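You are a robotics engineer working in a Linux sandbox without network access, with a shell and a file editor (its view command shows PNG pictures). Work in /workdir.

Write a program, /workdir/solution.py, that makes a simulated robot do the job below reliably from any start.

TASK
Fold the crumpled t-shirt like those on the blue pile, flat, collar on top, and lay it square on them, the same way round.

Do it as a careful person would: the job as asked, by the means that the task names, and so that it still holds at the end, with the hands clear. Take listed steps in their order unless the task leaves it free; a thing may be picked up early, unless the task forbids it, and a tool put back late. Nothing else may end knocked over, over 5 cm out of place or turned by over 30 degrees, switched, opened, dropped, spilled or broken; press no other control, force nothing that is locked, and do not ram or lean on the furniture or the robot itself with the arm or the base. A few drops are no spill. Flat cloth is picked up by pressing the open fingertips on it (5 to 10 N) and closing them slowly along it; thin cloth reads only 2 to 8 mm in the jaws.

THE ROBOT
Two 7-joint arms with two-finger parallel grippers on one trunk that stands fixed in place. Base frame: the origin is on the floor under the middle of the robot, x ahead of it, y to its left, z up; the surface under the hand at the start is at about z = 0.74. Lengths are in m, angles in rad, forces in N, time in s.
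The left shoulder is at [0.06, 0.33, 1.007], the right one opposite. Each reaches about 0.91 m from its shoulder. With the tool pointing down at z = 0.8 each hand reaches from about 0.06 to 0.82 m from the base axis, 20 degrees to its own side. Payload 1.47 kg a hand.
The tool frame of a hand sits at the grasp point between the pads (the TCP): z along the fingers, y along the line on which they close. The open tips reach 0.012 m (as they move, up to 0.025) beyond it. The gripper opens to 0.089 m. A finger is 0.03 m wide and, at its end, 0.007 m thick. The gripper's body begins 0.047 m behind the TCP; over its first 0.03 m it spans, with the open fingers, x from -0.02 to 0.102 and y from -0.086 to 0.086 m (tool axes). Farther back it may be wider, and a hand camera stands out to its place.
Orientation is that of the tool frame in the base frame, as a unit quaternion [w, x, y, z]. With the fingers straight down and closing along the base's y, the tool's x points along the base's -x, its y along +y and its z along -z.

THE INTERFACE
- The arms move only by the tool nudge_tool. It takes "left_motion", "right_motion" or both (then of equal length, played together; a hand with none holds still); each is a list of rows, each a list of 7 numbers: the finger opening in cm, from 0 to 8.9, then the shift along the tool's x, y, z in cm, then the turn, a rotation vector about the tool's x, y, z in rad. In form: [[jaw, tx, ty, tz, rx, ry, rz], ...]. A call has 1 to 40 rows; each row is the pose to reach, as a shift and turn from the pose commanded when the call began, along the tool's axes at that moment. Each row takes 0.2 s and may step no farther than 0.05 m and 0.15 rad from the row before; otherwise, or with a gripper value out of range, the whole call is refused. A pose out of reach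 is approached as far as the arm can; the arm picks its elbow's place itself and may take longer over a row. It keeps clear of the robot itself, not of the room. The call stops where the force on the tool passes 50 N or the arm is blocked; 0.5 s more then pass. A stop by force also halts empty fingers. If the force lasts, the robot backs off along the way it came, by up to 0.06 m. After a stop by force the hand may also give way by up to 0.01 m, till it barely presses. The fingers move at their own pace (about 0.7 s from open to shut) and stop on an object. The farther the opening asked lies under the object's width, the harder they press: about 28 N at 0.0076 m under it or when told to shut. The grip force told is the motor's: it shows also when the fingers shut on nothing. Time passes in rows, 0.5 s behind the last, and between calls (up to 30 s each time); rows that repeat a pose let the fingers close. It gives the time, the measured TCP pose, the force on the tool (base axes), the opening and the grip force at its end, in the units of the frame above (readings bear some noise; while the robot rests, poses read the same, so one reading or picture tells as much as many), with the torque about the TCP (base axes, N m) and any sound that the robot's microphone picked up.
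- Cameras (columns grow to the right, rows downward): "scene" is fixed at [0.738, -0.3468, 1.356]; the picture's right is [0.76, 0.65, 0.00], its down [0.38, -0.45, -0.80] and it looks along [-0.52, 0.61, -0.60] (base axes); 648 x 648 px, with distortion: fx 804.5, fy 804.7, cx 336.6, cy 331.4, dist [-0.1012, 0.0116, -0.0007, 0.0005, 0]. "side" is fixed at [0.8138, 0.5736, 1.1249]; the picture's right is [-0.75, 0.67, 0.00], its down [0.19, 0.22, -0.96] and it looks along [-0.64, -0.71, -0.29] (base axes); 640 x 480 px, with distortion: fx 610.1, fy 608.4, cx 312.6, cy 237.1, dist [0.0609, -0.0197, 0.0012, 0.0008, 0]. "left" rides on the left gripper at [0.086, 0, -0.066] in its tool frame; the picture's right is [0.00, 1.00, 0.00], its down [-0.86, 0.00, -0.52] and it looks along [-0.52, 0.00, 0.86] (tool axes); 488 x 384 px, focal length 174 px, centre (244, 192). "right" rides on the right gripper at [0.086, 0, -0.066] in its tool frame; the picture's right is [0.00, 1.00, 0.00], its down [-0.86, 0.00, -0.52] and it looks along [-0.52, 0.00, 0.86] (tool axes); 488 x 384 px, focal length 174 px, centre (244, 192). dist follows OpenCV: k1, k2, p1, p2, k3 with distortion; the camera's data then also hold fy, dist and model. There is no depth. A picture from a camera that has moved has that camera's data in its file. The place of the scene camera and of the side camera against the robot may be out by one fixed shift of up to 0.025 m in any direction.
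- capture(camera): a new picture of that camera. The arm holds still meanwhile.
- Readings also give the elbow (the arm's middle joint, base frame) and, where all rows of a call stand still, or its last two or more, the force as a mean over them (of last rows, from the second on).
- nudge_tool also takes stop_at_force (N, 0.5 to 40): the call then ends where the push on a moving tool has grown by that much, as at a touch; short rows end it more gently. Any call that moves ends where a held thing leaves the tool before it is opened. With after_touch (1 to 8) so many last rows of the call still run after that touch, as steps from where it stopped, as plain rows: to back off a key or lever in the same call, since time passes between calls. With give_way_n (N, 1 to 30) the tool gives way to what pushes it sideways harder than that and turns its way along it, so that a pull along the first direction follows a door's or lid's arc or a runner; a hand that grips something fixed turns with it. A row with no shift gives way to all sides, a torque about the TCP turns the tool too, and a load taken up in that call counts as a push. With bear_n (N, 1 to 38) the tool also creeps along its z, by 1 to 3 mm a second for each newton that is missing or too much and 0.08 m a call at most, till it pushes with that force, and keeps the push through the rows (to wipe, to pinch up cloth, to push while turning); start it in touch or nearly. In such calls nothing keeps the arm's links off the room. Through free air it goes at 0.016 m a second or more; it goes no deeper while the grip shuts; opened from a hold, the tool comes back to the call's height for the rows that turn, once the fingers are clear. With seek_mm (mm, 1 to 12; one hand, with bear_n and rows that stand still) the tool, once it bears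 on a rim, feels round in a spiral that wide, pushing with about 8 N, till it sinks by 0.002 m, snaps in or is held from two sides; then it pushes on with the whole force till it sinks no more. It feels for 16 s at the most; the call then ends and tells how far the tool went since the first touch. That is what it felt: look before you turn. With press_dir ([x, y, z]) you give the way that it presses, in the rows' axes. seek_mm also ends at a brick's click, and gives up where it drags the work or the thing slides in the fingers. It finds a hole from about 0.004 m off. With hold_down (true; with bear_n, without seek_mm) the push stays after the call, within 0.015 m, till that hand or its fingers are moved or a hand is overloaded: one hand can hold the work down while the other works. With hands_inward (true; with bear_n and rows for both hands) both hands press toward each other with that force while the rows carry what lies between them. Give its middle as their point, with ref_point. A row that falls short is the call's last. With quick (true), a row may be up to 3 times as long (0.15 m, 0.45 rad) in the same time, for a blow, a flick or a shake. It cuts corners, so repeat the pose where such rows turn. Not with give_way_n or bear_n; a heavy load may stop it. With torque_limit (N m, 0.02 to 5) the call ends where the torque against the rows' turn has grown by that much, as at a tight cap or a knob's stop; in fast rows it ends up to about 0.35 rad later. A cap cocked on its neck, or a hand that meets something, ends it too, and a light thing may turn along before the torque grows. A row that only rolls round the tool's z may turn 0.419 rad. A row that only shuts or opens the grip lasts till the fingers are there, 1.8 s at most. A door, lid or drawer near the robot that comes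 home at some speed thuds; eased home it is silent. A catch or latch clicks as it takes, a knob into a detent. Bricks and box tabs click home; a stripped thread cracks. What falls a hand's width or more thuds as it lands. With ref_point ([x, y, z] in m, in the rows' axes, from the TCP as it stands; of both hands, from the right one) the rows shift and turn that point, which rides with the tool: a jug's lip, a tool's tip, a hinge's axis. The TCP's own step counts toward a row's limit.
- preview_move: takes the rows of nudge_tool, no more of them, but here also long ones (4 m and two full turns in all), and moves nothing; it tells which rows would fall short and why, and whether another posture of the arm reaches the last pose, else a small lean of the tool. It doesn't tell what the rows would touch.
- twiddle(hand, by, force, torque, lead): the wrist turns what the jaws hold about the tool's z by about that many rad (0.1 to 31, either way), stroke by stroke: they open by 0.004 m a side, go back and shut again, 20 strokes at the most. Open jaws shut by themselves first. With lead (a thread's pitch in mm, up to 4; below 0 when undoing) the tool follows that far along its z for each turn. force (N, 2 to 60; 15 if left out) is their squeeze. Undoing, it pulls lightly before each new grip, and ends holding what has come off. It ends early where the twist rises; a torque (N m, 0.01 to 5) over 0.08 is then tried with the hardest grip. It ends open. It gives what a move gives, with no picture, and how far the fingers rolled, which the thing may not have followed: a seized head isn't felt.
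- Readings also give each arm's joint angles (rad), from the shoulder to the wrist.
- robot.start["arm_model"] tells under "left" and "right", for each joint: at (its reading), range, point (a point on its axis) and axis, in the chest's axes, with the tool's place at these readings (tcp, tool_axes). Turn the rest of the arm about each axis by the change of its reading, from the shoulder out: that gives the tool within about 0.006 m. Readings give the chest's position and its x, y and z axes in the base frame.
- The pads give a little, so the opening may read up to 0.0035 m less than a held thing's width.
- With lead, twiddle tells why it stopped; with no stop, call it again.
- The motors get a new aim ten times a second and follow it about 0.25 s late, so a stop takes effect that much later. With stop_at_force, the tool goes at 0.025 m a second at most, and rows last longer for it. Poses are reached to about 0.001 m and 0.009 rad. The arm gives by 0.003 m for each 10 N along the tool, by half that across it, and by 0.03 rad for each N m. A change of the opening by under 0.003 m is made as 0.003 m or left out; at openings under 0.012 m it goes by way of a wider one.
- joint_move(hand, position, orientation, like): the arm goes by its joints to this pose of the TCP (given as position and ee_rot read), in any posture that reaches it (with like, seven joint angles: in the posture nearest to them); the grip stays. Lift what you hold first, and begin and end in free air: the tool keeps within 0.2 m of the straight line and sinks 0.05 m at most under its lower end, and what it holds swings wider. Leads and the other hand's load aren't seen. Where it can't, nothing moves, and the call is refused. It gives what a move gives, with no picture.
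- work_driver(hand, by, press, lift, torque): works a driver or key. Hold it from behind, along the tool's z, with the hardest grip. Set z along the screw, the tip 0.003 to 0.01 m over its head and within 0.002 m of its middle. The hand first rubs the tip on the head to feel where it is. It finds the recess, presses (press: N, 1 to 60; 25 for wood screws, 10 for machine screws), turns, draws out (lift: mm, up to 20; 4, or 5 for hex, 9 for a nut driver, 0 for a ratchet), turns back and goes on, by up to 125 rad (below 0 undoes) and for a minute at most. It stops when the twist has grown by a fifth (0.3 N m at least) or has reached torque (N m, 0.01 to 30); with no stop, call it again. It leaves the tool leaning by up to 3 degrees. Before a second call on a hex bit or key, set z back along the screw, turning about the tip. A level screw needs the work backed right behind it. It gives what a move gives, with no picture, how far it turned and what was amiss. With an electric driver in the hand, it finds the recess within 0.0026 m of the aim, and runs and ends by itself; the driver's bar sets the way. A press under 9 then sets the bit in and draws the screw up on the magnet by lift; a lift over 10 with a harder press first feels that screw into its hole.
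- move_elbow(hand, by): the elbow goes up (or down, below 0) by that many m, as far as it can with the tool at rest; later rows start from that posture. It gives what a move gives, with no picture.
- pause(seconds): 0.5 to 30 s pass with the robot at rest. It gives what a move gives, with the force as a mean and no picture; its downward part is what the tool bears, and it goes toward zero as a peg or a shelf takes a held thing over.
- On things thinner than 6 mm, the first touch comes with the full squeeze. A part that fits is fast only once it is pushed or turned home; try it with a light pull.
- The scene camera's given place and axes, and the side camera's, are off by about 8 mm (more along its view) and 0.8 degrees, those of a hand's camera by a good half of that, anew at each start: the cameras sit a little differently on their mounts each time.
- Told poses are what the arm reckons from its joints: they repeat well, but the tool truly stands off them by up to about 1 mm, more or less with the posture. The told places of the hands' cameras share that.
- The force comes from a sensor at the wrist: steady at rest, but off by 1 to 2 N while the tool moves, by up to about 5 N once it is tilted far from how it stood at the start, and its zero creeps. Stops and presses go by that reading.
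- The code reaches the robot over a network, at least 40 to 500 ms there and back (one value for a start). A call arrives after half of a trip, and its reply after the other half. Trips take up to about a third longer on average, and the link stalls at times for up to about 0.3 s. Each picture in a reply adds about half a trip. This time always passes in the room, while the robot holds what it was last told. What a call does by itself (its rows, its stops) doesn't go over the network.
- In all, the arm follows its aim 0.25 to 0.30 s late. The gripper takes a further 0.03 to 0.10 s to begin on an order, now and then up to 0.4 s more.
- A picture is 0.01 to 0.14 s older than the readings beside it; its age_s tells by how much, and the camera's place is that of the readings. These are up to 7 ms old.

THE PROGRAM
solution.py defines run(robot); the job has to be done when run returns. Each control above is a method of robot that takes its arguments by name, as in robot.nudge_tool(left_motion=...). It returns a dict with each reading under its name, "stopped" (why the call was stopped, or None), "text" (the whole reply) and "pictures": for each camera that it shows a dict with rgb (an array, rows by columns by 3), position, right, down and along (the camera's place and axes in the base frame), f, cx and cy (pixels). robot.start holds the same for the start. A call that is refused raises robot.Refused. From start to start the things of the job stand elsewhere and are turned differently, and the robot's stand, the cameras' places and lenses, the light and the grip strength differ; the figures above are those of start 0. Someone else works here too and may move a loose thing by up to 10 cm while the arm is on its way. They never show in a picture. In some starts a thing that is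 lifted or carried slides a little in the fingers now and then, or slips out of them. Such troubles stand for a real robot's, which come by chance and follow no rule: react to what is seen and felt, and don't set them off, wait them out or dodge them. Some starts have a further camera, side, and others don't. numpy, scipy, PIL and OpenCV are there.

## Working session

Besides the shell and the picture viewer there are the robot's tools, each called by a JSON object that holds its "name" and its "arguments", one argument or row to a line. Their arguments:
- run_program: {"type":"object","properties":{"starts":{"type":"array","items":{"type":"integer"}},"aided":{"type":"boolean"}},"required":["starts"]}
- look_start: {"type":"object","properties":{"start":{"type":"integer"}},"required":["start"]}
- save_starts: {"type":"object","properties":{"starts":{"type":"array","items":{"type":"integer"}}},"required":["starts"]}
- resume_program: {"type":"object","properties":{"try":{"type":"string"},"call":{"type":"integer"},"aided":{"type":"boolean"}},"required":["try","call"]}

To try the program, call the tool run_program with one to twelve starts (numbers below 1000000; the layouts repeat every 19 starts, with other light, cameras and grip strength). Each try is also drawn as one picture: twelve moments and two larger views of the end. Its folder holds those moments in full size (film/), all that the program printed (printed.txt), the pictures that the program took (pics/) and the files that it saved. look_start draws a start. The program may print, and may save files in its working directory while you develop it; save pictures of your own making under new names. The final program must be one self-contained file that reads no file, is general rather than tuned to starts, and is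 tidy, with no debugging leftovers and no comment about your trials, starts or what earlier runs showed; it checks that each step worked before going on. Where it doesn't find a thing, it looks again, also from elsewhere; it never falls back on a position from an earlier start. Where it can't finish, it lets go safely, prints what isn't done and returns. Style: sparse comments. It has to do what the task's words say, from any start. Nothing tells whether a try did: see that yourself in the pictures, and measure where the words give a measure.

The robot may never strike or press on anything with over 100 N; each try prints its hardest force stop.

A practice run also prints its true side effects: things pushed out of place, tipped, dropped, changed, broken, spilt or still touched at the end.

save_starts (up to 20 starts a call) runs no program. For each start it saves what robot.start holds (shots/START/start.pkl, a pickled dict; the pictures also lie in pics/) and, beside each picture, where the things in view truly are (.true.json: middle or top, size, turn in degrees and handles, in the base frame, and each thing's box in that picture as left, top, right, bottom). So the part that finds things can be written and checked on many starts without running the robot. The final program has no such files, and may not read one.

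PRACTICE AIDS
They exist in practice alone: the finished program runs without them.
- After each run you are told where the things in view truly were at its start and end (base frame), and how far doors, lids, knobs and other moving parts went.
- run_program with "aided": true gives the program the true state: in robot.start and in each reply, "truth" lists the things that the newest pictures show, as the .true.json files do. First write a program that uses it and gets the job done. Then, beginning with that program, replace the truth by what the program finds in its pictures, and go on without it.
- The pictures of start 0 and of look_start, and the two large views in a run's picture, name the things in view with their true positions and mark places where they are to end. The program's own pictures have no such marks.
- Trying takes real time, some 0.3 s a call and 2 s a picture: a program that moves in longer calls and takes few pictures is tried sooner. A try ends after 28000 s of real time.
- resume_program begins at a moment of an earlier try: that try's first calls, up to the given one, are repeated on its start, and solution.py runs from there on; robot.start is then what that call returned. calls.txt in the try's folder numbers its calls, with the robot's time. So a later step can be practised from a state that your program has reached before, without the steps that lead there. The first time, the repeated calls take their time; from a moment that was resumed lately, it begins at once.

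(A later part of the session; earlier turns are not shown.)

```bash
cd /workdir; cat src/base1.py src/lib2.py
```

```text
import time, pickle, os, glob
import numpy as np
import cv2
from scipy.spatial.transform import Rotation as Rot

HANDS = ("left", "right")
OUT = np.diag([1.0, -1.0, -1.0])
SIDE = {"left": 1.0, "right": -1.0}
OTHER = {"left": "right", "right": "left"}
LOGF = open('log.txt','a')
def log(*a):
    print(*[np.round(x,3).tolist() if isinstance(x,(np.ndarray,float,np.floating)) else x for x in a], file=LOGF, flush=True)
def V(*a): return np.array(a, float)
def Rz(a): return np.array([[np.cos(a), -np.sin(a), 0], [np.sin(a), np.cos(a), 0], [0, 0, 1]])
def Ry(a): return np.array([[np.cos(a), 0, np.sin(a)], [0, 1, 0], [-np.sin(a), 0, np.cos(a)]])
def tool(yaw=0.0, tilt=0.0, roll=0.0):
    return Rz(yaw) @ Ry(-tilt) @ OUT @ Rz(roll)
def rotvec(R): return Rot.from_matrix(R).as_rotvec()
def turn(v): return Rot.from_rotvec(v).as_matrix()
def wrap(a, half=np.pi): return (a + half) % (2 * half) - half
def norm(v): return float(np.linalg.norm(v))

class Arm:
    def __init__(s, start, hand):
        m = start["arm_model"][hand]
        chest = np.array(start["chest position"])
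        s.at, s.lim = np.array(m["at"]), np.array(m["range"])
        s.point, s.axis = np.array(m["point"]) + chest, np.array(m["axis"])
        s.axis /= np.linalg.norm(s.axis, axis=1)[:, None]
        s.tcp, s.axes = np.array(m["tcp"]) + chest, np.array(m["tool_axes"]).T
        s.shoulder = s.point[0]
        s.sign = s.axis[0, 2]
    def fk(s, q):
        T = turn(s.axis * (q - s.at)[:, None])
        R, t = np.eye(3), np.zeros(3)
        P, A = np.empty((7, 3)), np.empty((7, 3))
        for i in range(7):
            P[i], A[i] = R @ s.point[i] + t, R @ s.axis[i]
            R = R @ T[i]
            t = P[i] - R @ s.point[i]
        return R @ s.tcp + t, R @ s.axes, P, A
    def ik(s, p, R, q=None, n=40):
        if q is None:
            d = p - 0.25 * R[:, 2] - s.shoulder
            q = np.array([s.sign * np.arctan2(d[1], d[0]), 0.0, 0, 1.6, 0, 1.0, 0])
        q = np.array(q, float)
        for k in range(n):
            p1, R1, P, A = s.fk(q)
            e = np.r_[p - p1, 0.3 * rotvec(R @ R1.T)]
            err = np.linalg.norm(e)
            if err < 5e-4 and k > 3: break
            J = np.vstack([np.cross(A, p1 - P).T, 0.3 * A.T])
            Ji = J.T @ np.linalg.inv(J @ J.T + (1e-4 + 0.02*err) * np.eye(6))
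            dq = Ji @ e
            if k < n - 10: dq += (np.eye(7) - Ji @ J) @ np.array([0, 0, -0.3 * q[2], 0, 0, 0, 0])
            q = np.clip(q + dq * min(1, 0.5 / (np.abs(dq).max()+1e-9)), s.lim[:, 0] + 0.08, s.lim[:, 1] - 0.08)
        return q, err
    def bearing(s, p): return np.arctan2(p[1] - s.shoulder[1], p[0] - s.shoulder[0])
    def lean(s, p, span=0.60):
        a = np.linspace(0, 2.2, 111)
        r = np.hypot(*(p[:2] - s.shoulder[:2]))
        d = np.hypot(r - 0.247 * np.sin(a) - 0.076 * np.cos(a), p[2] - s.shoulder[2] + 0.247 * np.cos(a) - 0.076 * np.sin(a))
        ok = d <= max(span, d.min() + 0.012)
        i = np.argmax(ok)
        return a[i], d[i]
    def pose(s, p, yaw, least=0.0):
        p = np.asarray(p, float)
        b = s.bearing(p)
        return tool(b, max(least, s.lean(p)[0]), b - yaw)

class Bot:
    def __init__(s, robot):
        s.r = robot
        s.st = robot.start
        st0 = robot.start if "arm_model" in robot.start else pickle.load(open('/workdir/shots/0/start.pkl','rb'))
        s.arm = {h: Arm(st0, h) for h in HANDS}
        s.jaw = {h: (8.9 if s.st[h + "_opening"] > 0.08 else (0.0 if s.st[h+"_grasp_force"]>3 else 100*s.st[h + "_opening"])) for h in HANDS}
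        s.truth = None; s.note(s.st); s.n=0; s.t0=time.time()
    def note(s, r):
        for t in r.get("truth") or []:
            if t['name']=='blue t-shirt': s.truth = t
    def corners(s): return np.array(s.truth['own_corners'])
    def pos(s, h): return np.array(s.st[h + "_position"], float)
    def rot(s, h):
        w, x, y, z = s.st[h + "_ee_rot"]
        return Rot.from_quat([x, y, z, w]).as_matrix()
    def rows(s, h, poses):
        p0, R0 = s.pos(h), s.rot(h)
        return [[float(j), *(100 * R0.T @ (p - p0)).tolist(), *rotvec(R0.T @ R).tolist()] for p, R, j in poses]
    def play(s, paths, **kw):
        n = len(next(iter(paths.values())))
        for i in range(0, n, 40):
            s.st = s.r.nudge_tool(**{h + "_motion": s.rows(h, p[i:i + 40]) for h, p in paths.items()}, **kw)
            for h, p in paths.items(): s.jaw[h] = p[i:i + 40][-1][2]
            s.show({h:p[i:i+40][-1][0] for h,p in paths.items()}, f'nudge{min(40,n-i)} {kw}')
            if s.st["stopped"]: break
        return s.st
    def show(s, hs, what):
        s.note(s.st); s.n+=1
        log(f"#{s.n} t={s.st['time']} real={time.time()-s.t0:.0f} {what}", 'STOP '+s.st['stopped'] if s.st['stopped'] else '')
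        for h,p in hs.items(): log("    ", h, s.pos(h), f'err={norm(p-s.pos(h)):.3f}', 'F',s.st[h+"_contact_force"], 'jaw',s.st[h+"_opening"], s.st[h+"_grasp_force"], np.round(s.st[h+"_joint angles"],1).tolist())
        s.tr(s.st)
    def tr(s,r):
        for t in r.get('truth') or []:
            if t['name']=='blue t-shirt': log("     truth", t['own_corners'], t['neck'], t['lies_open'], t['top_z'])
    def trace(s, ways, step=0.045, rate=0.14, hold=0, **kw):
        """ways: hand -> list of (position, rotation or yaw, jaw); equal lengths."""
        cur = {h: (s.pos(h), s.rot(h), s.jaw[h]) for h in ways}
        fine = {h: [cur[h]] for h in ways}
        cost = [0.0]
        for k in range(len(next(iter(ways.values())))):
            seg = {}
            for h in ways:
                g = list(ways[h][k]) + [None] * 3
                p0, R0, j0 = cur[h]
                p = p0 if g[0] is None else np.array(g[0], float)
                R = R0 if g[1] is None else s.arm[h].pose(p, g[1]) if np.ndim(g[1]) == 0 else g[1]
                seg[h] = p0, R0, p, rotvec(R0.T @ R), j0 if g[2] is None else g[2]
                cur[h] = p, R, seg[h][4]
            c = max(max(norm(p - p0) / step, norm(v) / rate) for p0, _, p, v, _ in seg.values())
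            c = max(c, 1e-3)
            for u in np.arange(1, 41) / 40:
                cost.append(cost[-1] + c / 40)
                for h, (p0, R0, p, v, j) in seg.items(): fine[h].append((p0 + u * (p - p0), R0, u * v, j))
        n = int(np.ceil(cost[-1] * 1.0 - 1e-6))
        paths = {h: [] for h in ways}
        for c in np.arange(1, n + 1) * cost[-1] / n:
            i = int(np.clip(np.searchsorted(cost, c - 1e-9), 1, len(cost) - 1))
            u = (c - cost[i - 1]) / (cost[i] - cost[i - 1])
            for h in ways:
                p, R0, v, j = fine[h][i]
                k = (i - 1) % 40 + 1
                w = (k - 1 + u) / k
                start = fine[h][i - k][0]
                paths[h].append((start + w * (p - start), R0 @ turn(w * v), j))
        for h in ways: paths[h] += [paths[h][-1]] * hold
        return s.play(paths, **kw)
    def go(s, step=0.045, rate=0.14, hold=0, opts={}, **goals):
        return s.trace({h: [g] for h, g in goals.items()}, step, rate, hold, **opts)
    def fast(s, **goals): return s.go(step=0.11, rate=0.35, opts=dict(quick=True), **goals)
    def jump(s, h, p, R):
        p=np.array(p,float)
        if np.ndim(R)==0: R=s.arm[h].pose(p,R)
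        q, err = s.arm[h].ik(p, R)
        x,y,z,w = Rot.from_matrix(R).as_quat()
        s.st = s.r.joint_move(hand=h, position=p.tolist(), orientation=[w,x,y,z], like=q.tolist())
        s.show({h:p},f'jump {q.round(1)} {err:.3f}')
    def shot(s, cam, tag=''):
        r = s.r.capture(camera=cam); s.note(r); s.n+=1
        log(f"#{s.n} capture {cam} {tag}"); s.tr(r)
        pic=r["pictures"][cam]
        pickle.dump((pic,s.truth,{k:v for k,v in s.st.items() if k not in('pictures','text')}),open(f'cap_{s.n:03d}_{cam}_{tag}.pkl','wb'))
        return pic
    def grip(s, **jaws):
        return s.play({h: [(s.pos(h), s.rot(h), j)] for h, j in jaws.items()})
    def pinch(s, spots, gap=4.0, bear=6):
        """spots: hand -> (xy, yaw)"""
        ways = {h: [(V(*p[:2], 0.86), y, gap), (V(*p[:2], 0.772), y, gap)] for h, (p, y) in spots.items()}
        s.trace({h:w[:1] for h,w in ways.items()}, 0.11, 0.35, quick=True)
        s.trace({h:w[1:] for h,w in ways.items()}, 0.03)
        s.play({h: [(s.pos(h), s.rot(h), j) for j in (gap, gap, gap*.75, gap/2, gap/4, 0)] for h in spots}, bear_n=bear)
def start_id(robot):
    for f in glob.glob('/workdir/shots/*/start.pkl'):
        if pickle.load(open(f,'rb'))['left_position']==robot.start['left_position']: return int(f.split('/')[-2])

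TOP=0.74
def stretch_of(arm,p,R):
    w=p-0.247*R[:,2]-arm.shoulder; a=w@R[:,2]
    return np.hypot(np.sqrt(max(w@w-a*a,0))-0.076,a)
def pinch_pose(arm,p,yaw):
    for dy in (0,0.2,0.4,0.6,0.8,1.0,1.2,1.4):
        y=yaw+np.clip(wrap(arm.bearing(p)-yaw),-dy,dy)
        for t in (0,0.1,-0.1,0.2,-0.2,0.3,-0.3,0.4,0.5,0.6):
            R=tool(y,t)
            if 0.19<stretch_of(arm,p,R)<0.615: return R
    return tool(arm.bearing(p),0.7)
def pinch(b,spots,gap=4.0,bear=6,z=TOP):
    ways={}
    for h,(p,y) in spots.items():
        q=V(*p[:2],z+0.031); R=pinch_pose(b.arm[h],q,y); q[:2]-=0.015*R[:2,2]
        ways[h]=[(q+V(0,0,0.07),R,gap),(q,R,gap)]
    b.trace({h:[(V(*w[0][0][:2],max(0.93,w[0][0][2])),w[0][1],gap),w[0]] for h,w in ways.items()},0.11,0.35,quick=True,hold=1)
    b.trace({h:w[1:] for h,w in ways.items()},0.025)
    b.play({h:[(b.pos(h),b.rot(h),j) for j in (gap,gap,gap*.75,gap/2,gap/4,0)] for h in spots},bear_n=bear)
def project(pic,P):
    d=np.asarray(P,float)-np.asarray(pic['position']); z=d@np.asarray(pic['along'])
    return pic['cx']+pic['f']*(d@np.asarray(pic['right']))/z, pic['cy']+pic['f']*(d@np.asarray(pic['down']))/z, z
RES=0.002
def blob(pic,near,z=0.748):
    X,Y=np.meshgrid(np.arange(0.1,1.1,RES),np.arange(-1.0,0.8,RES),indexing='ij')
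    u,v,d=project(pic,np.stack([X,Y,np.full_like(X,z)],-1))
    im=cv2.GaussianBlur(pic['rgb'].astype('f4'),(0,0),0.7)+4
    s=np.log(im[...,2]/im[...,0])
    m=(cv2.remap(s,np.where(d>0.05,u,-9).astype('f4'),v.astype('f4'),cv2.INTER_LINEAR)>0.3).astype('u1')
    m=cv2.morphologyEx(m,cv2.MORPH_OPEN,np.ones((3,3),'u1'))
    cs=[c[:,0,::-1]*RES+V(0.1,-1.0) for c in cv2.findContours(m,cv2.RETR_EXTERNAL,cv2.CHAIN_APPROX_NONE)[0] if cv2.contourArea(c)>2000]
    if not cs: return None
    return min(cs,key=lambda c:norm(c.mean(0)-near[:2]))
def box(c,axis):
    (x,y),(w,h),a=cv2.minAreaRect((c*1000).astype('f4')); a=np.radians(a)
    a=axis+wrap(a-axis,np.pi/4); e=V(np.cos(a),np.sin(a)); n=V(-e[1],e[0])
    s,t=c@e,c@n
    return e,n,(s.min(),s.max()),tuple(np.percentile(t,[12,88]))
def rigid(src,dst):
    src,dst=np.array(src),np.array(dst)[:,:2]
    a,c=src-src.mean(0),dst-dst.mean(0)
    U,_,Wt=np.linalg.svd(c.T@a); M=U@Wt
    log('fit',np.linalg.det(M),np.linalg.norm(a@M.T-c,axis=1))
    return lambda u,v:(M@(V(u,v)-src.mean(0))+dst.mean(0))
def overview(b,tag,y=0.0):
    b.fast(left=([0.42,y+0.2,1.28],tool(0,0.3)),right=([0.42,y-0.2,1.28],tool(0,0.3)))
    return b.shot('left',tag), b.shot('right',tag)
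def look(b,tag,x,y,z=1.22):
    b.fast(left=([0.35,0.4,1.15],tool(0,0.0)),right=([x-0.1,y,z],tool(0,0.3)))
    return b.shot('right',tag)
def release(b,hands=HANDS,jaw=3.0):
    b.grip(**{h:jaw for h in hands})
    b.trace({h:[(b.pos(h)-0.04*b.rot(h)[:,2],),(b.pos(h)-0.04*b.rot(h)[:,2]+V(0,0,0.1),)] for h in hands},0.05)
def leaning(b,h,p,yaw,tip):
    """tip>0: fingers point to +x"""
    R=Ry(-tip)@tool(yaw)
    k=b.arm[h].bearing(p); ax=V(np.sin(k),-np.cos(k),0)
    near=stretch_of(b.arm[h],p,R)<0.4
    for t in np.arange(0,1.6,0.04):
        Q=turn(ax*(-t if near else t))@R
        if 0.205<stretch_of(b.arm[h],p,Q)<0.61: break
    return Q
def pair(b,yc,hw,path,yaw,**kw):
    W={h:[] for h in HANDS}
    for x,z,tip in path:
        for h in HANDS:
            p=V(x,yc+SIDE[h]*hw,TOP+z); W[h].append((p,leaning(b,h,p,yaw[h],tip),0))
    b.trace(W,**kw)
def solo(b,path,**kw):
    b.trace({'right':[(V(x,y,TOP+z),leaning(b,'right',V(x,y,TOP+z),yaw,tip),0) for x,y,z,yaw,tip in path]},**kw)
def swing(b,c1,a1,z,yaw1,n=6):
    """both hands up and round to a new middle and bearing, keeping their distance"""
    L,R=b.pos('left'),b.pos('right'); c0=(L+R)/2; hw=norm(L-R)/2; a0=np.arctan2(*(L-R)[1::-1])
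    W={h:[] for h in HANDS}
    y0={h:np.arctan2(-b.rot(h)[0,1]*-1,b.rot(h)[1,1]*-1) for h in HANDS}
    for u in np.arange(1,n+1)/n:
        w=np.clip((u-0.3)/0.7,0,1)
        c=c0+(V(*c1,0)-c0)*w; c[2]=c0[2]+(TOP+z-c0[2])*min(1,u/0.7); a=a0+wrap(a1-a0)*w
        for h in HANDS:
            p=c+SIDE[h]*hw*V(np.cos(a),np.sin(a),0)
            W[h].append((p,leaning(b,h,p,y0[h]+wrap(yaw1[h]-y0[h])*w,0),0))
    b.trace(W)
    return hw
```

```bash
cd /workdir; cat src/lib3.py src/exp4.py
```

```text
def unit(a): return V(np.cos(a),np.sin(a),0)
def ang(v): return float(np.arctan2(v[1],v[0]))
def settle(arm,p,R):
    k=arm.bearing(p); ax=V(np.sin(k),-np.cos(k),0)
    near=stretch_of(arm,p,R)<0.4
    best=None
    for t in np.arange(0,1.9,0.04):
        Q=turn(ax*(-t if near else t))@R; d=stretch_of(arm,p,Q)
        if 0.205<d<0.61: return Q
        if best is None or d<best[0]-0.002: best=d,Q
    return best[1]
class Hold:
    def __init__(s,b,yaws):
        s.b=b; L,R=b.pos('left'),b.pos('right')
        s.c=(L+R)/2; s.hw=norm((L-R)[:2])/2; s.a=ang(L-R); s.tip=0.0
        s.off={h:wrap(yaws[h]-s.a) for h in HANDS}
    def poses(s,c,a,tip,hw):
        e=unit(a); out={}
        for h in HANDS:
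            p=c+SIDE[h]*hw*e
            out[h]=(p,settle(s.b.arm[h],p,turn(-tip*e)@tool(a+s.off[h])),0)
        return out
    def move(s,ways,**kw):
        W={h:[] for h in HANDS}
        for c,a,tip in ways:
            a=s.a+wrap(a-s.a); n=int(max(1,abs(a-s.a)//0.25,norm(c-s.c)//0.12))
            for u in np.arange(1,n+1)/n:
                for h,w in s.poses(s.c+u*(c-s.c),s.a+u*(a-s.a),s.tip+u*(tip-s.tip),s.hw).items(): W[h].append(w)
            s.c,s.a,s.tip=c,a,tip
        return s.b.trace(W,**kw)
    def tension(s,more,force=2.0):
        s.hw+=more; s.move([(s.c,s.a,s.tip)],step=0.01,stop_at_force=force)
        d=norm(s.b.pos('left')-s.b.pos('right'))/2; log('taut',s.hw-more,d); s.hw=d-0.002
    def lay(s,origin,a,z0,path,**kw):
        """path: (distance along the normal, height, tip)"""
        n=unit(a-np.pi/2)
        return s.move([(V(*origin[:2],z0+z)+d*n,a,t) for d,z,t in path],**kw)
def yaw_for(b,h,p,a):
    return min((a,a+np.pi,a-np.pi),key=lambda y:abs(b.arm[h].bearing(p)-y))
def take(b,L,R,yl,yr,**kw):
    pinch(b,{'left':(L,yl),'right':(R,yr)},**kw)
    return Hold(b,{'left':yl,'right':yr})
def push(b,h,x,y0,y1,tilt=0.0):
    sg=np.sign(y1-y0); R=tool(-sg*np.pi/2,-tilt)
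    def at(y,z):
        p=V(x,y,z); return p,settle(b.arm[h],p,R),8.9
    b.trace({h:[at(y0-sg*0.03,1.0),at(y0-sg*0.03,0.83)]},0.11,0.35,quick=True,hold=1)
    b.trace({h:[at(y0-sg*0.03,0.758),at(y0,0.758)]},0.025)
    b.trace({h:[at(y,0.758) for y in np.linspace(y0,y1,5)[1:]]},0.03)
    b.trace({h:[at(y1-sg*0.03,0.76),at(y1-sg*0.04,0.9)]})
def run(robot):
    b=Bot(robot)
    sid=int(os.getcwd().split('start')[-1]) if 'start' in os.getcwd() else robot.sid
    v=(sid//19)%12; log('variant',v)
    px,py=0.504,-0.674; x0=px-0.225; H=np.pi/2
    C=b.corners(); c=np.array(b.truth['centre'])
    tip=C[2]+0.015*(c-C[2])/norm(c-C[2])
    b.jump('left',[0.5,0.45,1.05],tool(-1.4,1.45))
    b.jump('right',[tip[0],tip[1],0.98],0.0)
    pinch(b,{'right':(tip,0.0)})
    b.go(right=([0.5,-0.05,1.05],0.3))
    b.fast(right=([0.52,-0.08,1.66],0.5))
    robot.pause(seconds=1.0); b.n+=1
    b.shot('left','hangS')
    p=b.corners()[0]+V(0,0,0.025); R=tool(-1.4,1.45); d=R[:,2]
    b.fast(left=(p-0.13*d,R,8.9))
    b.shot('left','near')
    p=b.corners()[0]+V(0,0,0.025)
    b.go(left=(p+0.01*d,R),step=0.03)
    b.grip(left=0)
    IN={'left':-H,'right':H}
    pair(b,0,0.33,[(0.42,0.56,0)],IN)
    pair(b,0,0.388,[(x0+0.02,0.50,0),(x0+0.04,0.46,0),(x0+0.17,0.38,0),(x0+0.29,0.27,0),(x0+0.39,0.16,0),(x0+0.46,0.08,0),(x0+0.50,0.045,0)],IN)
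    release(b,jaw=5)
    overview(b,'diag')
    C=b.corners(); N=b.truth['neck']
    f=rigid([(0,0.022),(0.363,0.18),(0.235,0.68)],[N,C[3],C[0]])
    yw=-0.15; A=H-0.45; nA=unit(A-H); L=0.365
    fold=V(x0+0.13,0.39,0)
    if v<8:
        u=(0.19,0.16,0.13)[v%3]; w=0.527*(u-0.076)+0.018
        l,r=f(u,w),f(-u,w); a=ang(l-r)
        g=take(b,l,r,a-np.pi,a)
        top=L-w+0.02; tot=0.68-w+0.02
        g.move([(V(*g.c[:2],TOP+0.3),g.a,0),(V(*(fold+0.38*nA)[:2],TOP+tot+0.04),A,0)])
        g.tension(0.02,1.5)
        b.shot('right','hang2')
        g.lay(fold,A,TOP,[(0.36,tot,0),(0.15,tot-0.08,0),(0.0,tot-0.18,0),(0.0,top+0.01,0),(0.15,top-0.13,0),(top-0.06,0.075,-0.3),(top-0.01,0.04,-0.5)])
    else:
        top=f(0.192,0.083); hem=C[0][:2]+0.025*(f(0.1,0.4)-C[0][:2])/norm(f(0.1,0.4)-C[0][:2])
        a=ang(hem-top)
        g=take(b,hem,top,a-np.pi,a)
        g.move([(V(*g.c[:2],TOP+0.3),g.a,0),(V(x0+0.02,0.0,TOP+0.61),H,0)])
        g.tension(0.02,1.5)
        g.lay(V(x0+0.50,0),H,TOP,[(-0.46,0.57,0),(-0.30,0.41,0),(-0.17,0.24,0),(-0.07,0.12,0),(0,0.04,-0.2)])
        release(b)
        overview(b,'flat')
        C=b.corners(); N=b.truth['neck']
        f=rigid([(0,0.022),(-0.235,0.68),(0.235,0.68),(-0.363,0.18)],[N,C[1],C[0],C[2]])
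        u=0.215 if v%2 else 0.19
        l,r=f(u,L),f(-u,L); a=ang(l-r)
        g=take(b,l,r,a,a)
        g.move([(V(*g.c[:2],TOP+0.25),g.a,0),(V(0.55,0.05,TOP+0.44),A-0.4,0),(V(*(fold+0.42*nA)[:2],TOP+0.44),A,0)])
        g.tension(0.02,1.5)
        b.shot('right','hang2')
        g.lay(fold,A,TOP,[(0.42,0.39,0),(0.27,0.29,0),(0.13,0.16,0),(0.04,0.07,0.2),(0,0.04,0.3)])
    release(b)
    b.fast(left=([0.40,0.3,1.25],tool(0,0.3)),right=([px,py,1.05],tool(-H)))
    b.shot('left','half')
    b.fast(left=([0.35,0.55,1.15],tool(0,0.0)))
    push(b,'right',px+0.005,py-0.16,yw-0.16)
    b.fast(left=([0.40,0.3,1.25],tool(0,0.3)),right=([px-0.12,yw-0.05,1.2],tool(0,0.3)))
    pic=b.shot('left','half2')
    r=robot.capture(camera='right'); b.n+=1
    P=[t for t in r.get('truth') or [] if 'folded' in t['name'] and t['centre'][2]>0.76]
    pc=V(*P[0]['centre']) if P else V(px,yw,0); pa=np.radians(P[0]['yaw']+90) if P else 0.0
    log('pile',pc,pa)
    C=b.corners(); N=np.array(b.truth['neck'])[:2]
    e=-nA[:2]; side=unit(A)[:2]*-1
    c=blob(pic,N+0.15*e); Lm=L
    if c is not None:
        u,w=(c-N)@side,(c-N)@e+0.022
        m=(abs(u)<0.17)&(w>0.3)&(w<0.46)
        if m.sum()>20:
            k=np.polyfit(u[m],w[m],1); Lm=k[1]; t=np.arctan(k[0]); e,side=e*np.cos(t)-side*np.sin(t),side*np.cos(t)+e*np.sin(t)
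    vh=2*Lm-0.68; log('half',Lm,e,'hem v',(C[:2,:2]-N)@e+0.022,'u',(C[:2,:2]-N)@side)
    f=lambda u,w:N+u*side+(w-0.022)*e
    gap,bear,along=[(4,6,0),(6,6,0),(6,10,0),(8,10,0),(7,8,1),(4,10,0)][v%6]
    vs=max(vh,0.035)+(0.022 if not along else 0.015)
    l,r=f(0.14,Lm-0.022),f(0.14,vs); a=ang(l-r)
    g=take(b,l,r,a-np.pi,a-np.pi+(H if along else 0),gap=gap,bear=bear,z=TOP+0.002)
    A2=np.pi+pa
    mid=pc+unit(pa)*(Lm/2-(Lm-0.022+vs)/2)+unit(pa+H)*0.143
    Z=0.78
    g.move([(V(*g.c[:2],TOP+0.3),g.a,0),(V(g.c[0],g.c[1]-0.1,Z+0.56),g.a+0.2,0),(V(mid[0],mid[1]-0.30,Z+0.56),A2,0)])
    g.tension(0.015,1.5)
    b.shot('left','ridge')
    over=(0.03,0.06)[v%2]
    g.lay(mid,A2,Z,[(-0.29,0.52,0),(-0.10,0.43,0),(over,0.35,0),(0.0,0.30,0),(-0.15,0.16,0),(-0.24,0.075,0.0),(-0.286,0.04,0.0)])
    release(b)
    look(b,'end',px,yw,1.15)
    if v%3==0:
        push(b,'right',px+0.005,yw+0.165,py+0.165,0.0)
        look(b,'back',px,py,1.15)
    log(time.time()%100000)
```

```bash
cd /workdir; cat viz/st.py; sed -n 1,200p src/exp2.py | tail -110; ls runs/008_start242 runs/010_start470
```

```text
import sys,glob; sys.path.insert(0,'/workdir/viz')
from ov import *
# usage: st.py run tag x0 x1 y0 y1 res cols [z]
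run,tag=sys.argv[1:3]; x0,x1,y0,y1,res=map(float,sys.argv[3:8]); cols=int(sys.argv[8]); z=float(sys.argv[9]) if len(sys.argv)>9 else 0.745
tiles=[]
for d in sorted(glob.glob(f'runs/{run}_start*'),key=lambda s:int(s.split('start')[-1])):
    fs=sorted(glob.glob(d+f'/cap_*_{tag}.pkl'))[-2:]
    if not fs: continue
    L=[pickle.load(open(f,'rb')) for f in fs]
    im=blend([l[0] for l in L],(x0,x1),(y0,y1),res,z)
    im=np.clip(im*(190/np.percentile(im,90)),0,255).astype('u1')
    t=L[-1][1]
    if t:
      for k,c in enumerate(t['own_corners']+[t['neck']]):
        cv2.putText(im,'0123N'[k],(int((y1-c[1])/res)-4,int((x1-c[0])/res)+4),0,0.4,(255,0,0),1)
    s=int(d.split('start')[-1])
    cv2.putText(im,f'{s} v{(s//19)%12} L{s%19}',(3,14),0,0.5,(255,255,255),1)
    tiles.append(im)
while len(tiles)%cols: tiles.append(tiles[0]*0)
Image.fromarray(np.vstack([np.hstack(tiles[i:i+cols]) for i in range(0,len(tiles),cols)])).save(sys.argv[10] if len(sys.argv)>10 else 'viz/o.png')
        c=c0+(V(*c1,0)-c0)*w; c[2]=c0[2]+(TOP+z-c0[2])*min(1,u/0.7); a=a0+wrap(a1-a0)*w
        for h in HANDS:
            p=c+SIDE[h]*hw*V(np.cos(a),np.sin(a),0)
            W[h].append((p,leaning(b,h,p,y0[h]+wrap(yaw1[h]-y0[h])*w,0),0))
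    b.trace(W)
    return hw
def run(robot):
    b=Bot(robot)
    sid=int(os.getcwd().split('start')[-1]) if 'start' in os.getcwd() else robot.sid
    v=(sid//19)%12; log('variant',v)
    px,py=0.504,-0.674; x0=px-0.225
    C=b.corners(); c=np.array(b.truth['centre'])
    tip=C[2]+0.015*(c-C[2])/norm(c-C[2])
    b.jump('left',[tip[0],tip[1],0.95],0.0)
    b.jump('right',[0.5,-0.45,1.05],tool(1.4,1.45))
    pinch(b,{'left':(tip,0.0)})
    b.go(left=([0.5,0.0,1.05],-0.3))
    b.fast(left=([0.52,0.08,1.66],-0.5))
    robot.pause(seconds=1.0); b.n+=1
    b.shot('right','hangS')
    p=b.corners()[0]+V(0,0,0.025); R=tool(1.4,1.45); d=R[:,2]
    b.fast(right=(p-0.13*d,R,8.9))
    b.shot('right','near')
    p=b.corners()[0]+V(0,0,0.025)
    b.go(right=(p+0.01*d,R),step=0.03)
    b.grip(right=0)
    IN={'left':-np.pi/2,'right':np.pi/2}
    hw=0.385
    pair(b,0,0.33,[(0.42,0.56,0)],IN)
    pair(b,0,hw,[(x0+0.02,0.50,0),(x0+0.04,0.46,0),(x0+0.17,0.38,0),(x0+0.29,0.27,0),(x0+0.39,0.16,0),(x0+0.46,0.08,0),(x0+0.50,0.045,0)],IN)
    release(b,jaw=5)
    overview(b,'diag')
    C=b.corners(); N=b.truth['neck']
    f=rigid([(0,0.022),(0.363,0.18),(0.235,0.68)],[N,C[3],C[0]])
    top=f(0.192,0.083) if v%2==0 else f(0.342,0.183)
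    hem=C[0][:2]+0.025*(f(0.1,0.4)-C[0][:2])/norm(f(0.1,0.4)-C[0][:2])
    a=np.arctan2(*(top-hem)[::-1])
    pinch(b,{'left':(top,a-np.pi),'right':(hem,a)})
    hang=0.57 if v%2==0 else 0.68
    a1=np.pi/2 if v%2==0 else np.pi/2+0.24
    hw=swing(b,(0.72,-0.08),np.pi/2,hang+0.03,IN)
    b.shot('left','side')
    xe=x0+0.03
    pair(b,-0.08,hw+0.004,[(xe+dx,z,t) for dx,z,t in ((0.50,hang,0),(0.33,hang*0.72,0),(0.18,hang*0.42,0),(0.07,0.12,0.2),(0,0.04,0.5))],IN)
    release(b)
    overview(b,'flat',-0.05)
    C=b.corners(); N=b.truth['neck']
    f=rigid([(0,0.022),(-0.235,0.68),(0.235,0.68),(-0.363,0.18)],[N,C[1],C[0],C[2]])
    top,hem=f(-0.14,0.058),f(-0.14,0.658)
    a=np.arctan2(*(top-hem)[::-1])
    pinch(b,{'left':(top,a-np.pi),'right':(hem,a)})
    xf=x0+0.07; yc=-0.17
    hw=swing(b,(xf+0.34,yc),np.pi/2,0.55,IN)
    b.shot('left','ridge')
    over=(0.03,0.06,0.09)[v%3]
    pair(b,yc,hw+0.004,[(xf+0.30,0.50,0),(xf-over,0.30,0),(xf+0.01,0.28,0),(xf+0.15,0.15,0),(xf+0.24,0.07,-0.3),(xf+0.286,0.04,-0.5)],IN)
    release(b)
    pic=look(b,'strip',xf+0.14,yc,1.28)
    c=blob(pic,V(xf+0.14,yc))
    if c is None: e,n,S,T=V(0,1),V(-1,0),(yc-0.33,yc+0.35),(-xf-0.286,-xf)
    else: e,n,S,T=box(c[c[:,1]>py+0.15],np.pi/2)
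    log('strip',e,np.array(S),np.array(T))
    a=np.arctan2(e[1],e[0]); g=lambda vv,w:e*(S[1]-vv)+n*((T[0]+T[1])/2+w*(T[1]-T[0])/2)
    Z={'left':-np.pi/2,'right':-np.pi/2}; xn=px-0.186; yq=-0.30
    def onto(yaw):
        solo(b,[(xn+0.42,py,0.44,yaw,0),(xn+0.26,py,0.33,yaw,0),(xn+0.13,py,0.20,yaw,0),(xn+0.04,py,0.11,yaw,0.3),(xn,py,0.085,yaw,0.6)])
    if v in (2,3):
        y=a-np.pi/2 if v==2 else a
        pinch(b,{'right':(g(0.372,0),y)},gap=4 if v==2 else 6,z=TOP+0.004)
        p=b.pos('right'); solo(b,[(p[0],p[1],0.46,y,0),(xn+0.3,py+0.1,0.48,y-np.pi/2,0)])
        b.shot('left','hang1'); b.shot('right','hang1')
        onto(y-np.pi/2); release(b,['right'])
    elif v in (10,11):
        y=a-np.pi/2
        pinch(b,{'right':(g(0.055,0),y)},gap=4,z=TOP+0.004)
        p=b.pos('right'); solo(b,[(p[0],p[1]-0.3,0.5,y,0),(p[0],p[1]-0.45,0.72,y,0),(xn+0.3,py+0.1,0.74,y-np.pi/2,0)])
        b.shot('left','hang1'); b.shot('right','hang1'); y=-np.pi/2
        solo(b,[(xn+0.36,py,0.68,y,0),(xn-0.04,py,0.37,y,0),(xn+0.01,py,0.35,y,0),(xn+0.18,py,0.22,y,0),(xn+0.317,py,0.085,y,0)])
        release(b,['right'])
    else:
        if v in (4,5,8):
            pinch(b,{'left':(g(0.06,0.84),a-np.pi/2),'right':(g(0.06,-0.84),a-np.pi/2)},z=TOP+0.003)
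            hw=swing(b,(xn+0.3,yq+0.1),np.pi/2,0.68,Z)
            b.shot('left','hang2')
            pair(b,yq,hw+0.003,[(xn+0.34,0.63,0),(xn-0.04,0.33,0),(xn+0.01,0.31,0),(xn+0.17,0.17,0),(xn+0.312,0.045,0)],Z)
        else:
            pinch(b,{'left':(g(0.372,0.84),a-np.pi/2),'right':(g(0.372,-0.84),a-np.pi/2)},z=TOP+0.003)
            hw=swing(b,(xn+0.34,yq+0.1),np.pi/2,0.42,Z)
            b.shot('left','hang2')
            pair(b,yq,hw+0.003,[(xn+0.40,0.39,0),(xn+0.26,0.29,0),(xn+0.13,0.16,0),(xn+0.04,0.07,0.3),(xn,0.045,0.6)],Z)
        release(b)
        pic=look(b,'pack',px,yq-0.1)
        c=blob(pic,V(px,yq),0.755)
        if c is None: e,n,S,T=V(1,0),V(0,1),(xn,xn+0.372),(yq-0.143,yq+0.143)
        else: e,n,S,T=box(c[c[:,1]>py+0.17],0.0)
        log('pack',e,np.array(S),np.array(T)); a=np.arctan2(e[1],e[0])
        if v in (0,1,9):
            y=a-np.pi/2 if v!=1 else a
            pinch(b,{'right':(e*(S[0]+0.018)+n*np.mean(T),y)},gap=5,z=TOP+0.006)
            p=b.pos('right'); solo(b,[(p[0]+0.2,p[1],0.3,y,0),(p[0]+0.3,p[1],0.46,y,0),(xn+0.36,py+0.1,0.46,y,0)])
            b.shot('left','hang1'); b.shot('right','hang1')
            onto(y); release(b,['right'])
        else:
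            lift={4:0.10,5:0.17,6:0.13,7:0.22,8:0.30}[v]
            pinch(b,{'right':(e*np.mean(S)+n*(T[0]+0.018),a)},gap=5,z=TOP+0.006)
            p=b.pos('right'); ye=py-0.135
            solo(b,[(p[0],p[1]+lift*0.3,lift,0,0),(px,ye+lift*0.8,lift+0.02,0,0),(px,ye,0.09,0,0)],step=0.035)
            release(b,['right'])
    look(b,'end',px,py+0.05,1.15)
    log(time.time()%100000)
runs/008_start242:
calls.txt
cap_009_right_hangS.pkl
cap_011_right_near.pkl
cap_019_left_diag.pkl
cap_020_right_diag.pkl
cap_025_left_side.pkl
cap_030_left_flat.pkl
cap_031_right_flat.pkl
cap_036_left_ridge.pkl
cap_041_right_strip.pkl
cap_046_left_hang2.pkl
cap_051_right_pack.pkl
cap_056_left_hang1.pkl
cap_057_right_hang1.pkl
cap_062_right_end.pkl
film
film.png
log.txt
pics
printed.txt
solution.py

runs/010_start470:
calls.txt
cap_009_left_hangS.pkl
cap_011_left_near.pkl
cap_019_left_diag.pkl
cap_020_right_diag.pkl
cap_026_right_hang2.pkl
cap_031_left_half.pkl
cap_038_left_half2.pkl
cap_045_left_ridge.pkl
cap_050_right_end.pkl
cap_056_right_back.pkl
film
film.png
log.txt
pics
printed.txt
solution.py
```

View /workdir/start0/pics/000_scene.png

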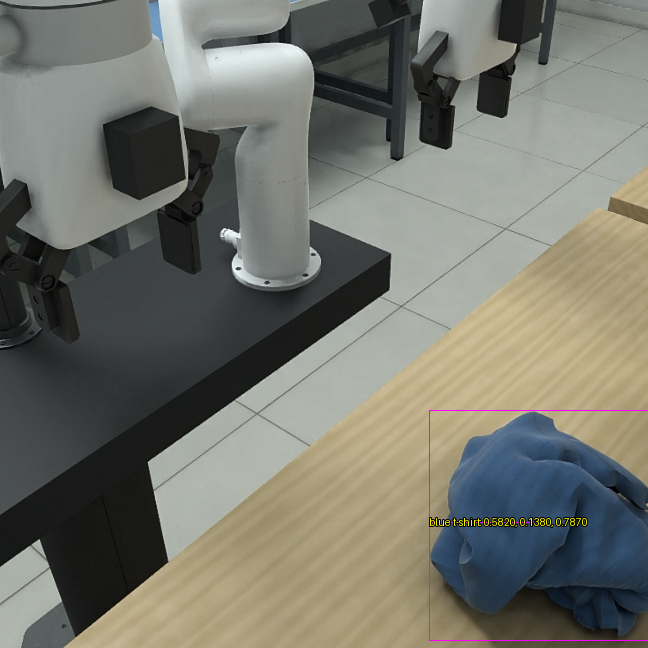

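```bash
cd /workdir; python3 viz/st.py 008 strip 0.2 0.85 -0.6 0.3 0.003 4 0.748 viz/a.png; python3 viz/st.py 008 pack 0.2 0.85 -0.6 0.0 0.0025 5 0.755 viz/b.png; python3 viz/st.py 008 flat 0.2 1.0 -0.55 0.5 0.0033 4 0.745 viz/c.png
```

```text
(no output)
```

View /workdir/viz/a.png

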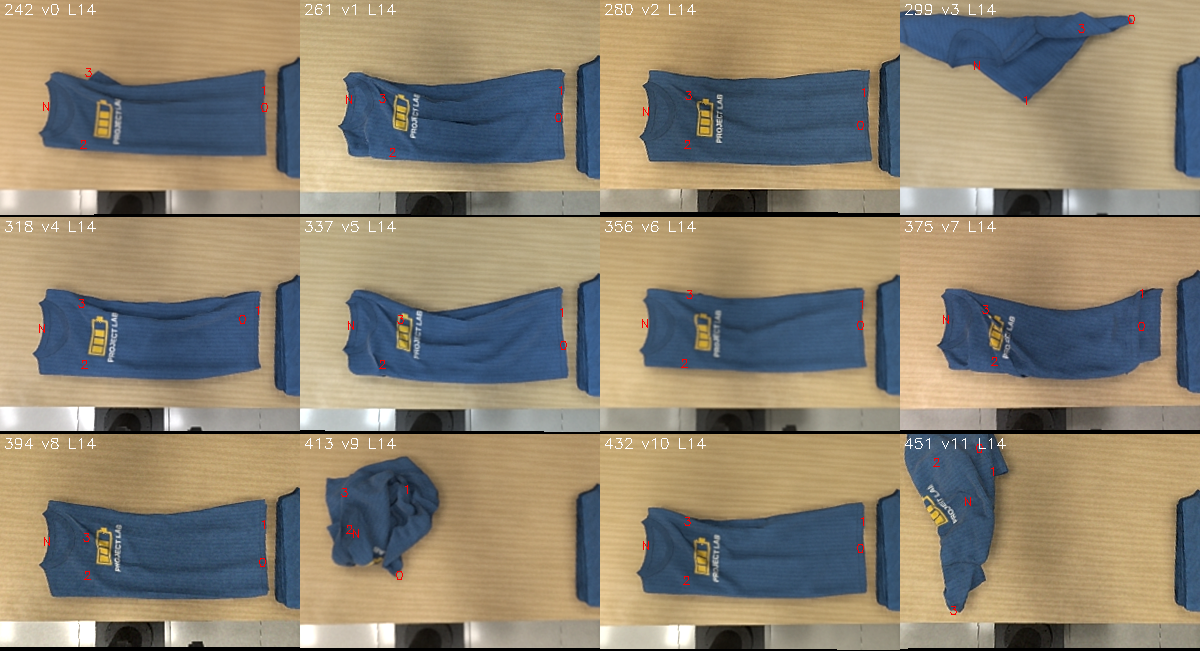

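View /workdir/viz/b.png

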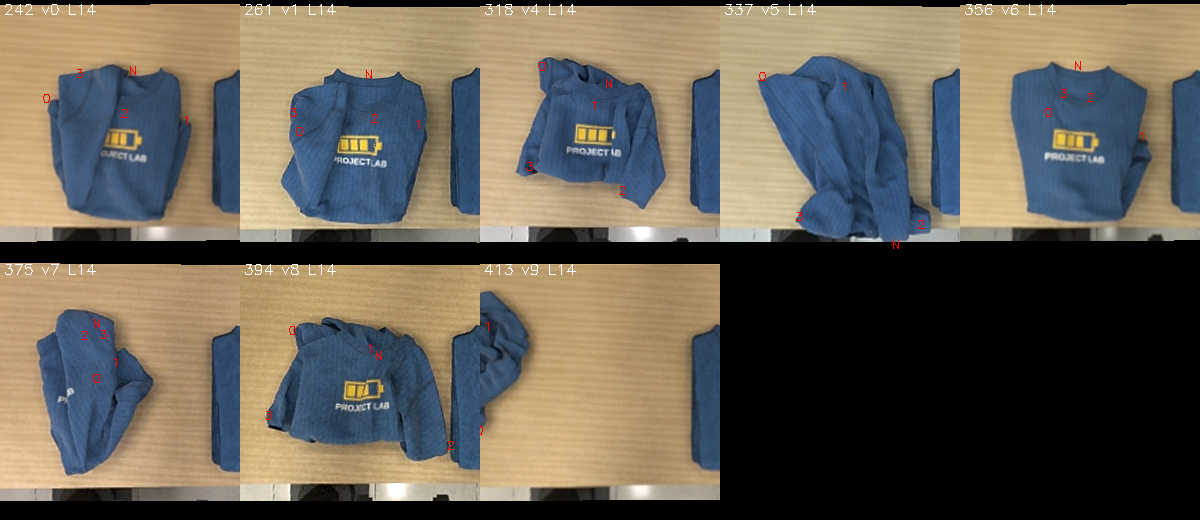

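View /workdir/viz/c.png

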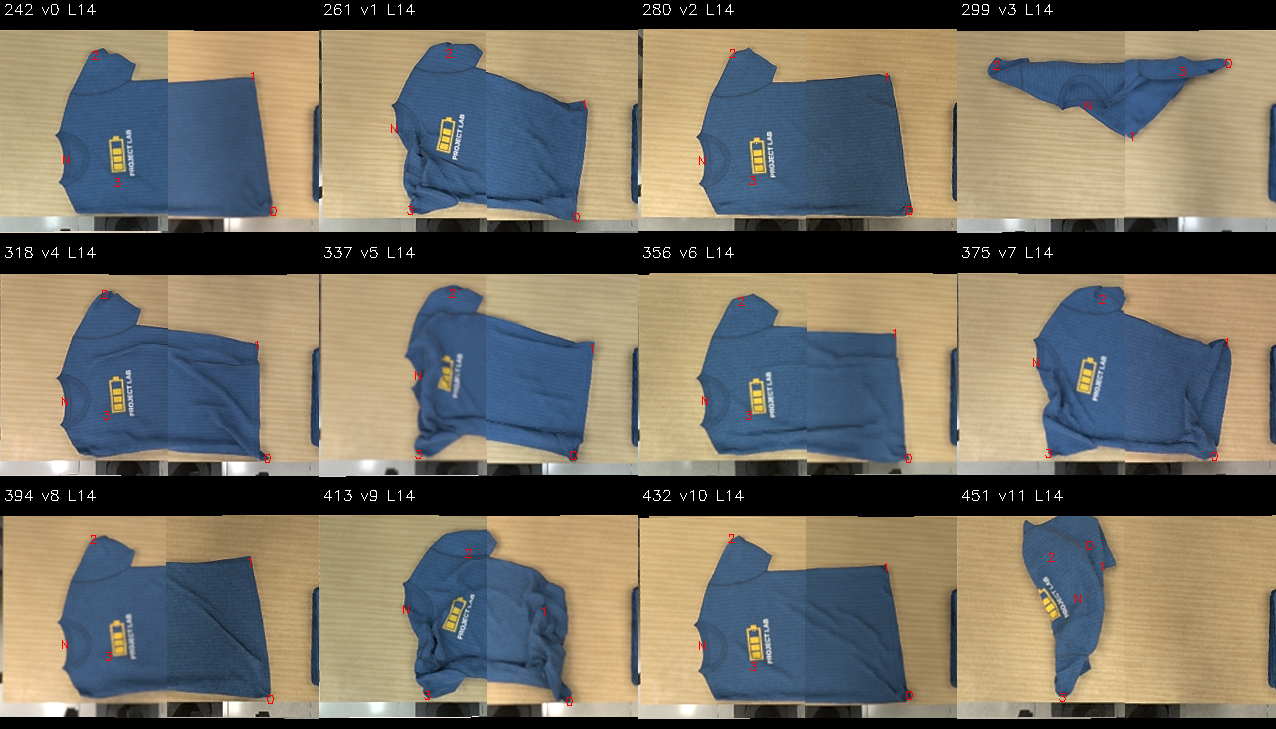

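```bash
cd /workdir; grep -h '^#' runs/009_start242/log.txt | cut -c1-90 | head -20; echo; grep -h '^#' runs/008_start280/log.txt | cut -c1-70 | awk 'NR%2==1' | head -40; grep -h '^#' runs/005_start0/log.txt | tail -2 | cut -c1-70; ls -la --time-style=full-iso runs/009_start242 | head; head -5 runs/009_start242/calls.txt | cut -c1-150
```

```text
#1 t=3.0 real=3 jump [-0.9  0.9 -0.   0.8  0.   1.4  0.7] 0.000 
#2 t=5.1 real=5 nudge5 {} 
#3 t=7.3 real=9 nudge2 {'stop_at_force': 12} 
#4 t=9.6 real=12 nudge2 {'stop_at_force': 12} 
#5 t=11.9 real=16 nudge2 {'stop_at_force': 12} 
#6 t=13.1 real=18 nudge1 {} 
#7 t=16.4 real=20 nudge12 {} 

#1 t=4.5 real=4 jump [ 0.8  0.6 -0.   1.2  0.   1.3  0.8] 0.000 
#3 t=12.3 real=15 nudge2 {'quick': True} 
#5 t=21.4 real=194 nudge6 {'bear_n': 6} 
#7 t=25.7 real=281 nudge6 {'quick': True} 
#10 t=29.6 real=327 nudge4 {'quick': True} 
#12 t=32.3 real=360 nudge6 {} 
#14 t=37.4 real=453 nudge15 {} 
#16 t=43.0 real=558 nudge1 {} 
#18 t=47.6 real=581 nudge5 {'quick': True} 
#20 capture right diag
#22 t=52.8 real=604 nudge3 {} 
#24 t=69.2 real=843 nudge18 {} 
#26 t=74.0 real=924 nudge20 {} 
#28 t=76.2 real=953 nudge3 {} 
#30 capture left flat
#32 t=81.9 real=961 nudge7 {'quick': True} 
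#34 t=90.9 real=1251 nudge6 {'bear_n': 6} 
#36 capture left ridge
#38 t=103.4 real=1693 nudge1 {} 
#40 t=107.7 real=1698 nudge5 {'quick': True} 
#42 t=110.5 real=1702 nudge6 {'quick': True} 
#44 t=123.5 real=1832 nudge6 {'bear_n': 6} 
#46 capture left hang1
#48 t=133.3 real=1959 nudge18 {} 
#50 t=135.9 real=1980 nudge3 {} 
#52 capture right end
total 788
drwxr-xr-x  4 agent agent   4096 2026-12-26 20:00:34.298619932 +0000 .
drwxr-xr-x 45 agent agent   4096 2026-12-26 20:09:51.874643450 +0000 ..
-rw-r--r--  1 agent agent    153 1970-01-01 00:00:00.000000000 +0000 calls.txt
drwxr-xr-x  2 agent agent   4096 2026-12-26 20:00:34.290619932 +0000 film
-rw-r--r--  1 agent agent 765778 1970-01-01 00:00:00.000000000 +0000 film.png
-rw-r--r--  1 agent agent   2147 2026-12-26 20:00:21.790619405 +0000 log.txt
drwxr-xr-x  2 agent agent   4096 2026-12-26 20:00:21.784422155 +0000 pics
-rw-r--r--  1 agent agent      0 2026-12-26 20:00:00.775255598 +0000 printed.txt
-rw-r--r--  1 agent agent  13239 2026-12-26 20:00:00.209448143 +0000 solution.py
1 3.0 s joint_move
2 5.1 s nudge_tool
3 7.3 s nudge_tool
4 9.6 s nudge_tool
5 11.9 s nudge_toolgrep: runs/005_start0/log.txt: No such file or directory
```

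```bash
cd /workdir; cat viz/ov.py; python3 -c "
import pickle,numpy as np,glob
from PIL import Image
fs=['runs/008_start280/cap_019_left_diag.pkl','runs/008_start280/cap_020_right_diag.pkl','runs/008_start280/cap_009_right_hangS.pkl','runs/008_start280/cap_030_left_flat.pkl','runs/008_start280/cap_031_right_flat.pkl','runs/008_start280/cap_011_right_near.pkl']
I=[pickle.load(open(f,'rb'))[0]['rgb'] for f in fs]
Image.fromarray(np.vstack([np.hstack(I[:3]),np.hstack(I[3:])])).save('viz/a.png')
"; python3 viz/st.py 008 diag 0.2 1.0 -0.55 0.55 0.0036 4 0.745 viz/b.png
```

```text
import sys,glob; sys.path.insert(0,'/workdir/viz')
from common import *
def blend(pics,xr,yr,res,z=0.745):
    xs=np.arange(xr[1],xr[0],-res); ys=np.arange(yr[1],yr[0],-res)
    X,Y=np.meshgrid(xs,ys,indexing='ij'); P=np.stack([X,Y,np.full_like(X,z)],-1)
    best=np.full(X.shape,-1.0); out=np.zeros(X.shape+(3,),'u1')
    for pic in pics:
        u,v,d=project(pic,P); ok=(d>0.05)&(u>0)&(u<487)&(v>0)&(v<215)
        w=np.where(ok,1/np.linalg.norm(P-pic['position'],axis=-1),-1)
        im=ortho(pic,z,xr,yr,res); m=w>best; out[m]=im[m]; best=np.maximum(best,w)
    return out
if __name__=='__main__':
    tiles=[]; xr=(0.15,1.0); yr=(-0.5,0.5); res=0.0022
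    for d in sys.argv[1:]:
        fs=sorted(glob.glob(d+'/cap_*.pkl'))[-2:]
        L=[pickle.load(open(f,'rb')) for f in fs]
        im=blend([l[0] for l in L],xr,yr,res)
        im=np.clip(im*(170/np.percentile(im,90)),0,255).astype('u1')
        t=L[-1][1]
        for k,c in enumerate(t['own_corners']+[t['neck']]):
            cv2.putText(im,'0123N'[k],(int((yr[1]-c[1])/res)-4,int((xr[1]-c[0])/res)+4),0,0.45,(255,0,0),1)
        cv2.putText(im,d.split('/')[-1]+' '+fs[-1].split('_')[-1][:-4],(3,14),0,0.5,(255,255,255),1)
        tiles.append(im)
    while len(tiles)%3: tiles.append(tiles[0]*0)
    Image.fromarray(np.vstack([np.hstack(tiles[i:i+3]) for i in range(0,len(tiles),3)])).save('viz/o.png')
```

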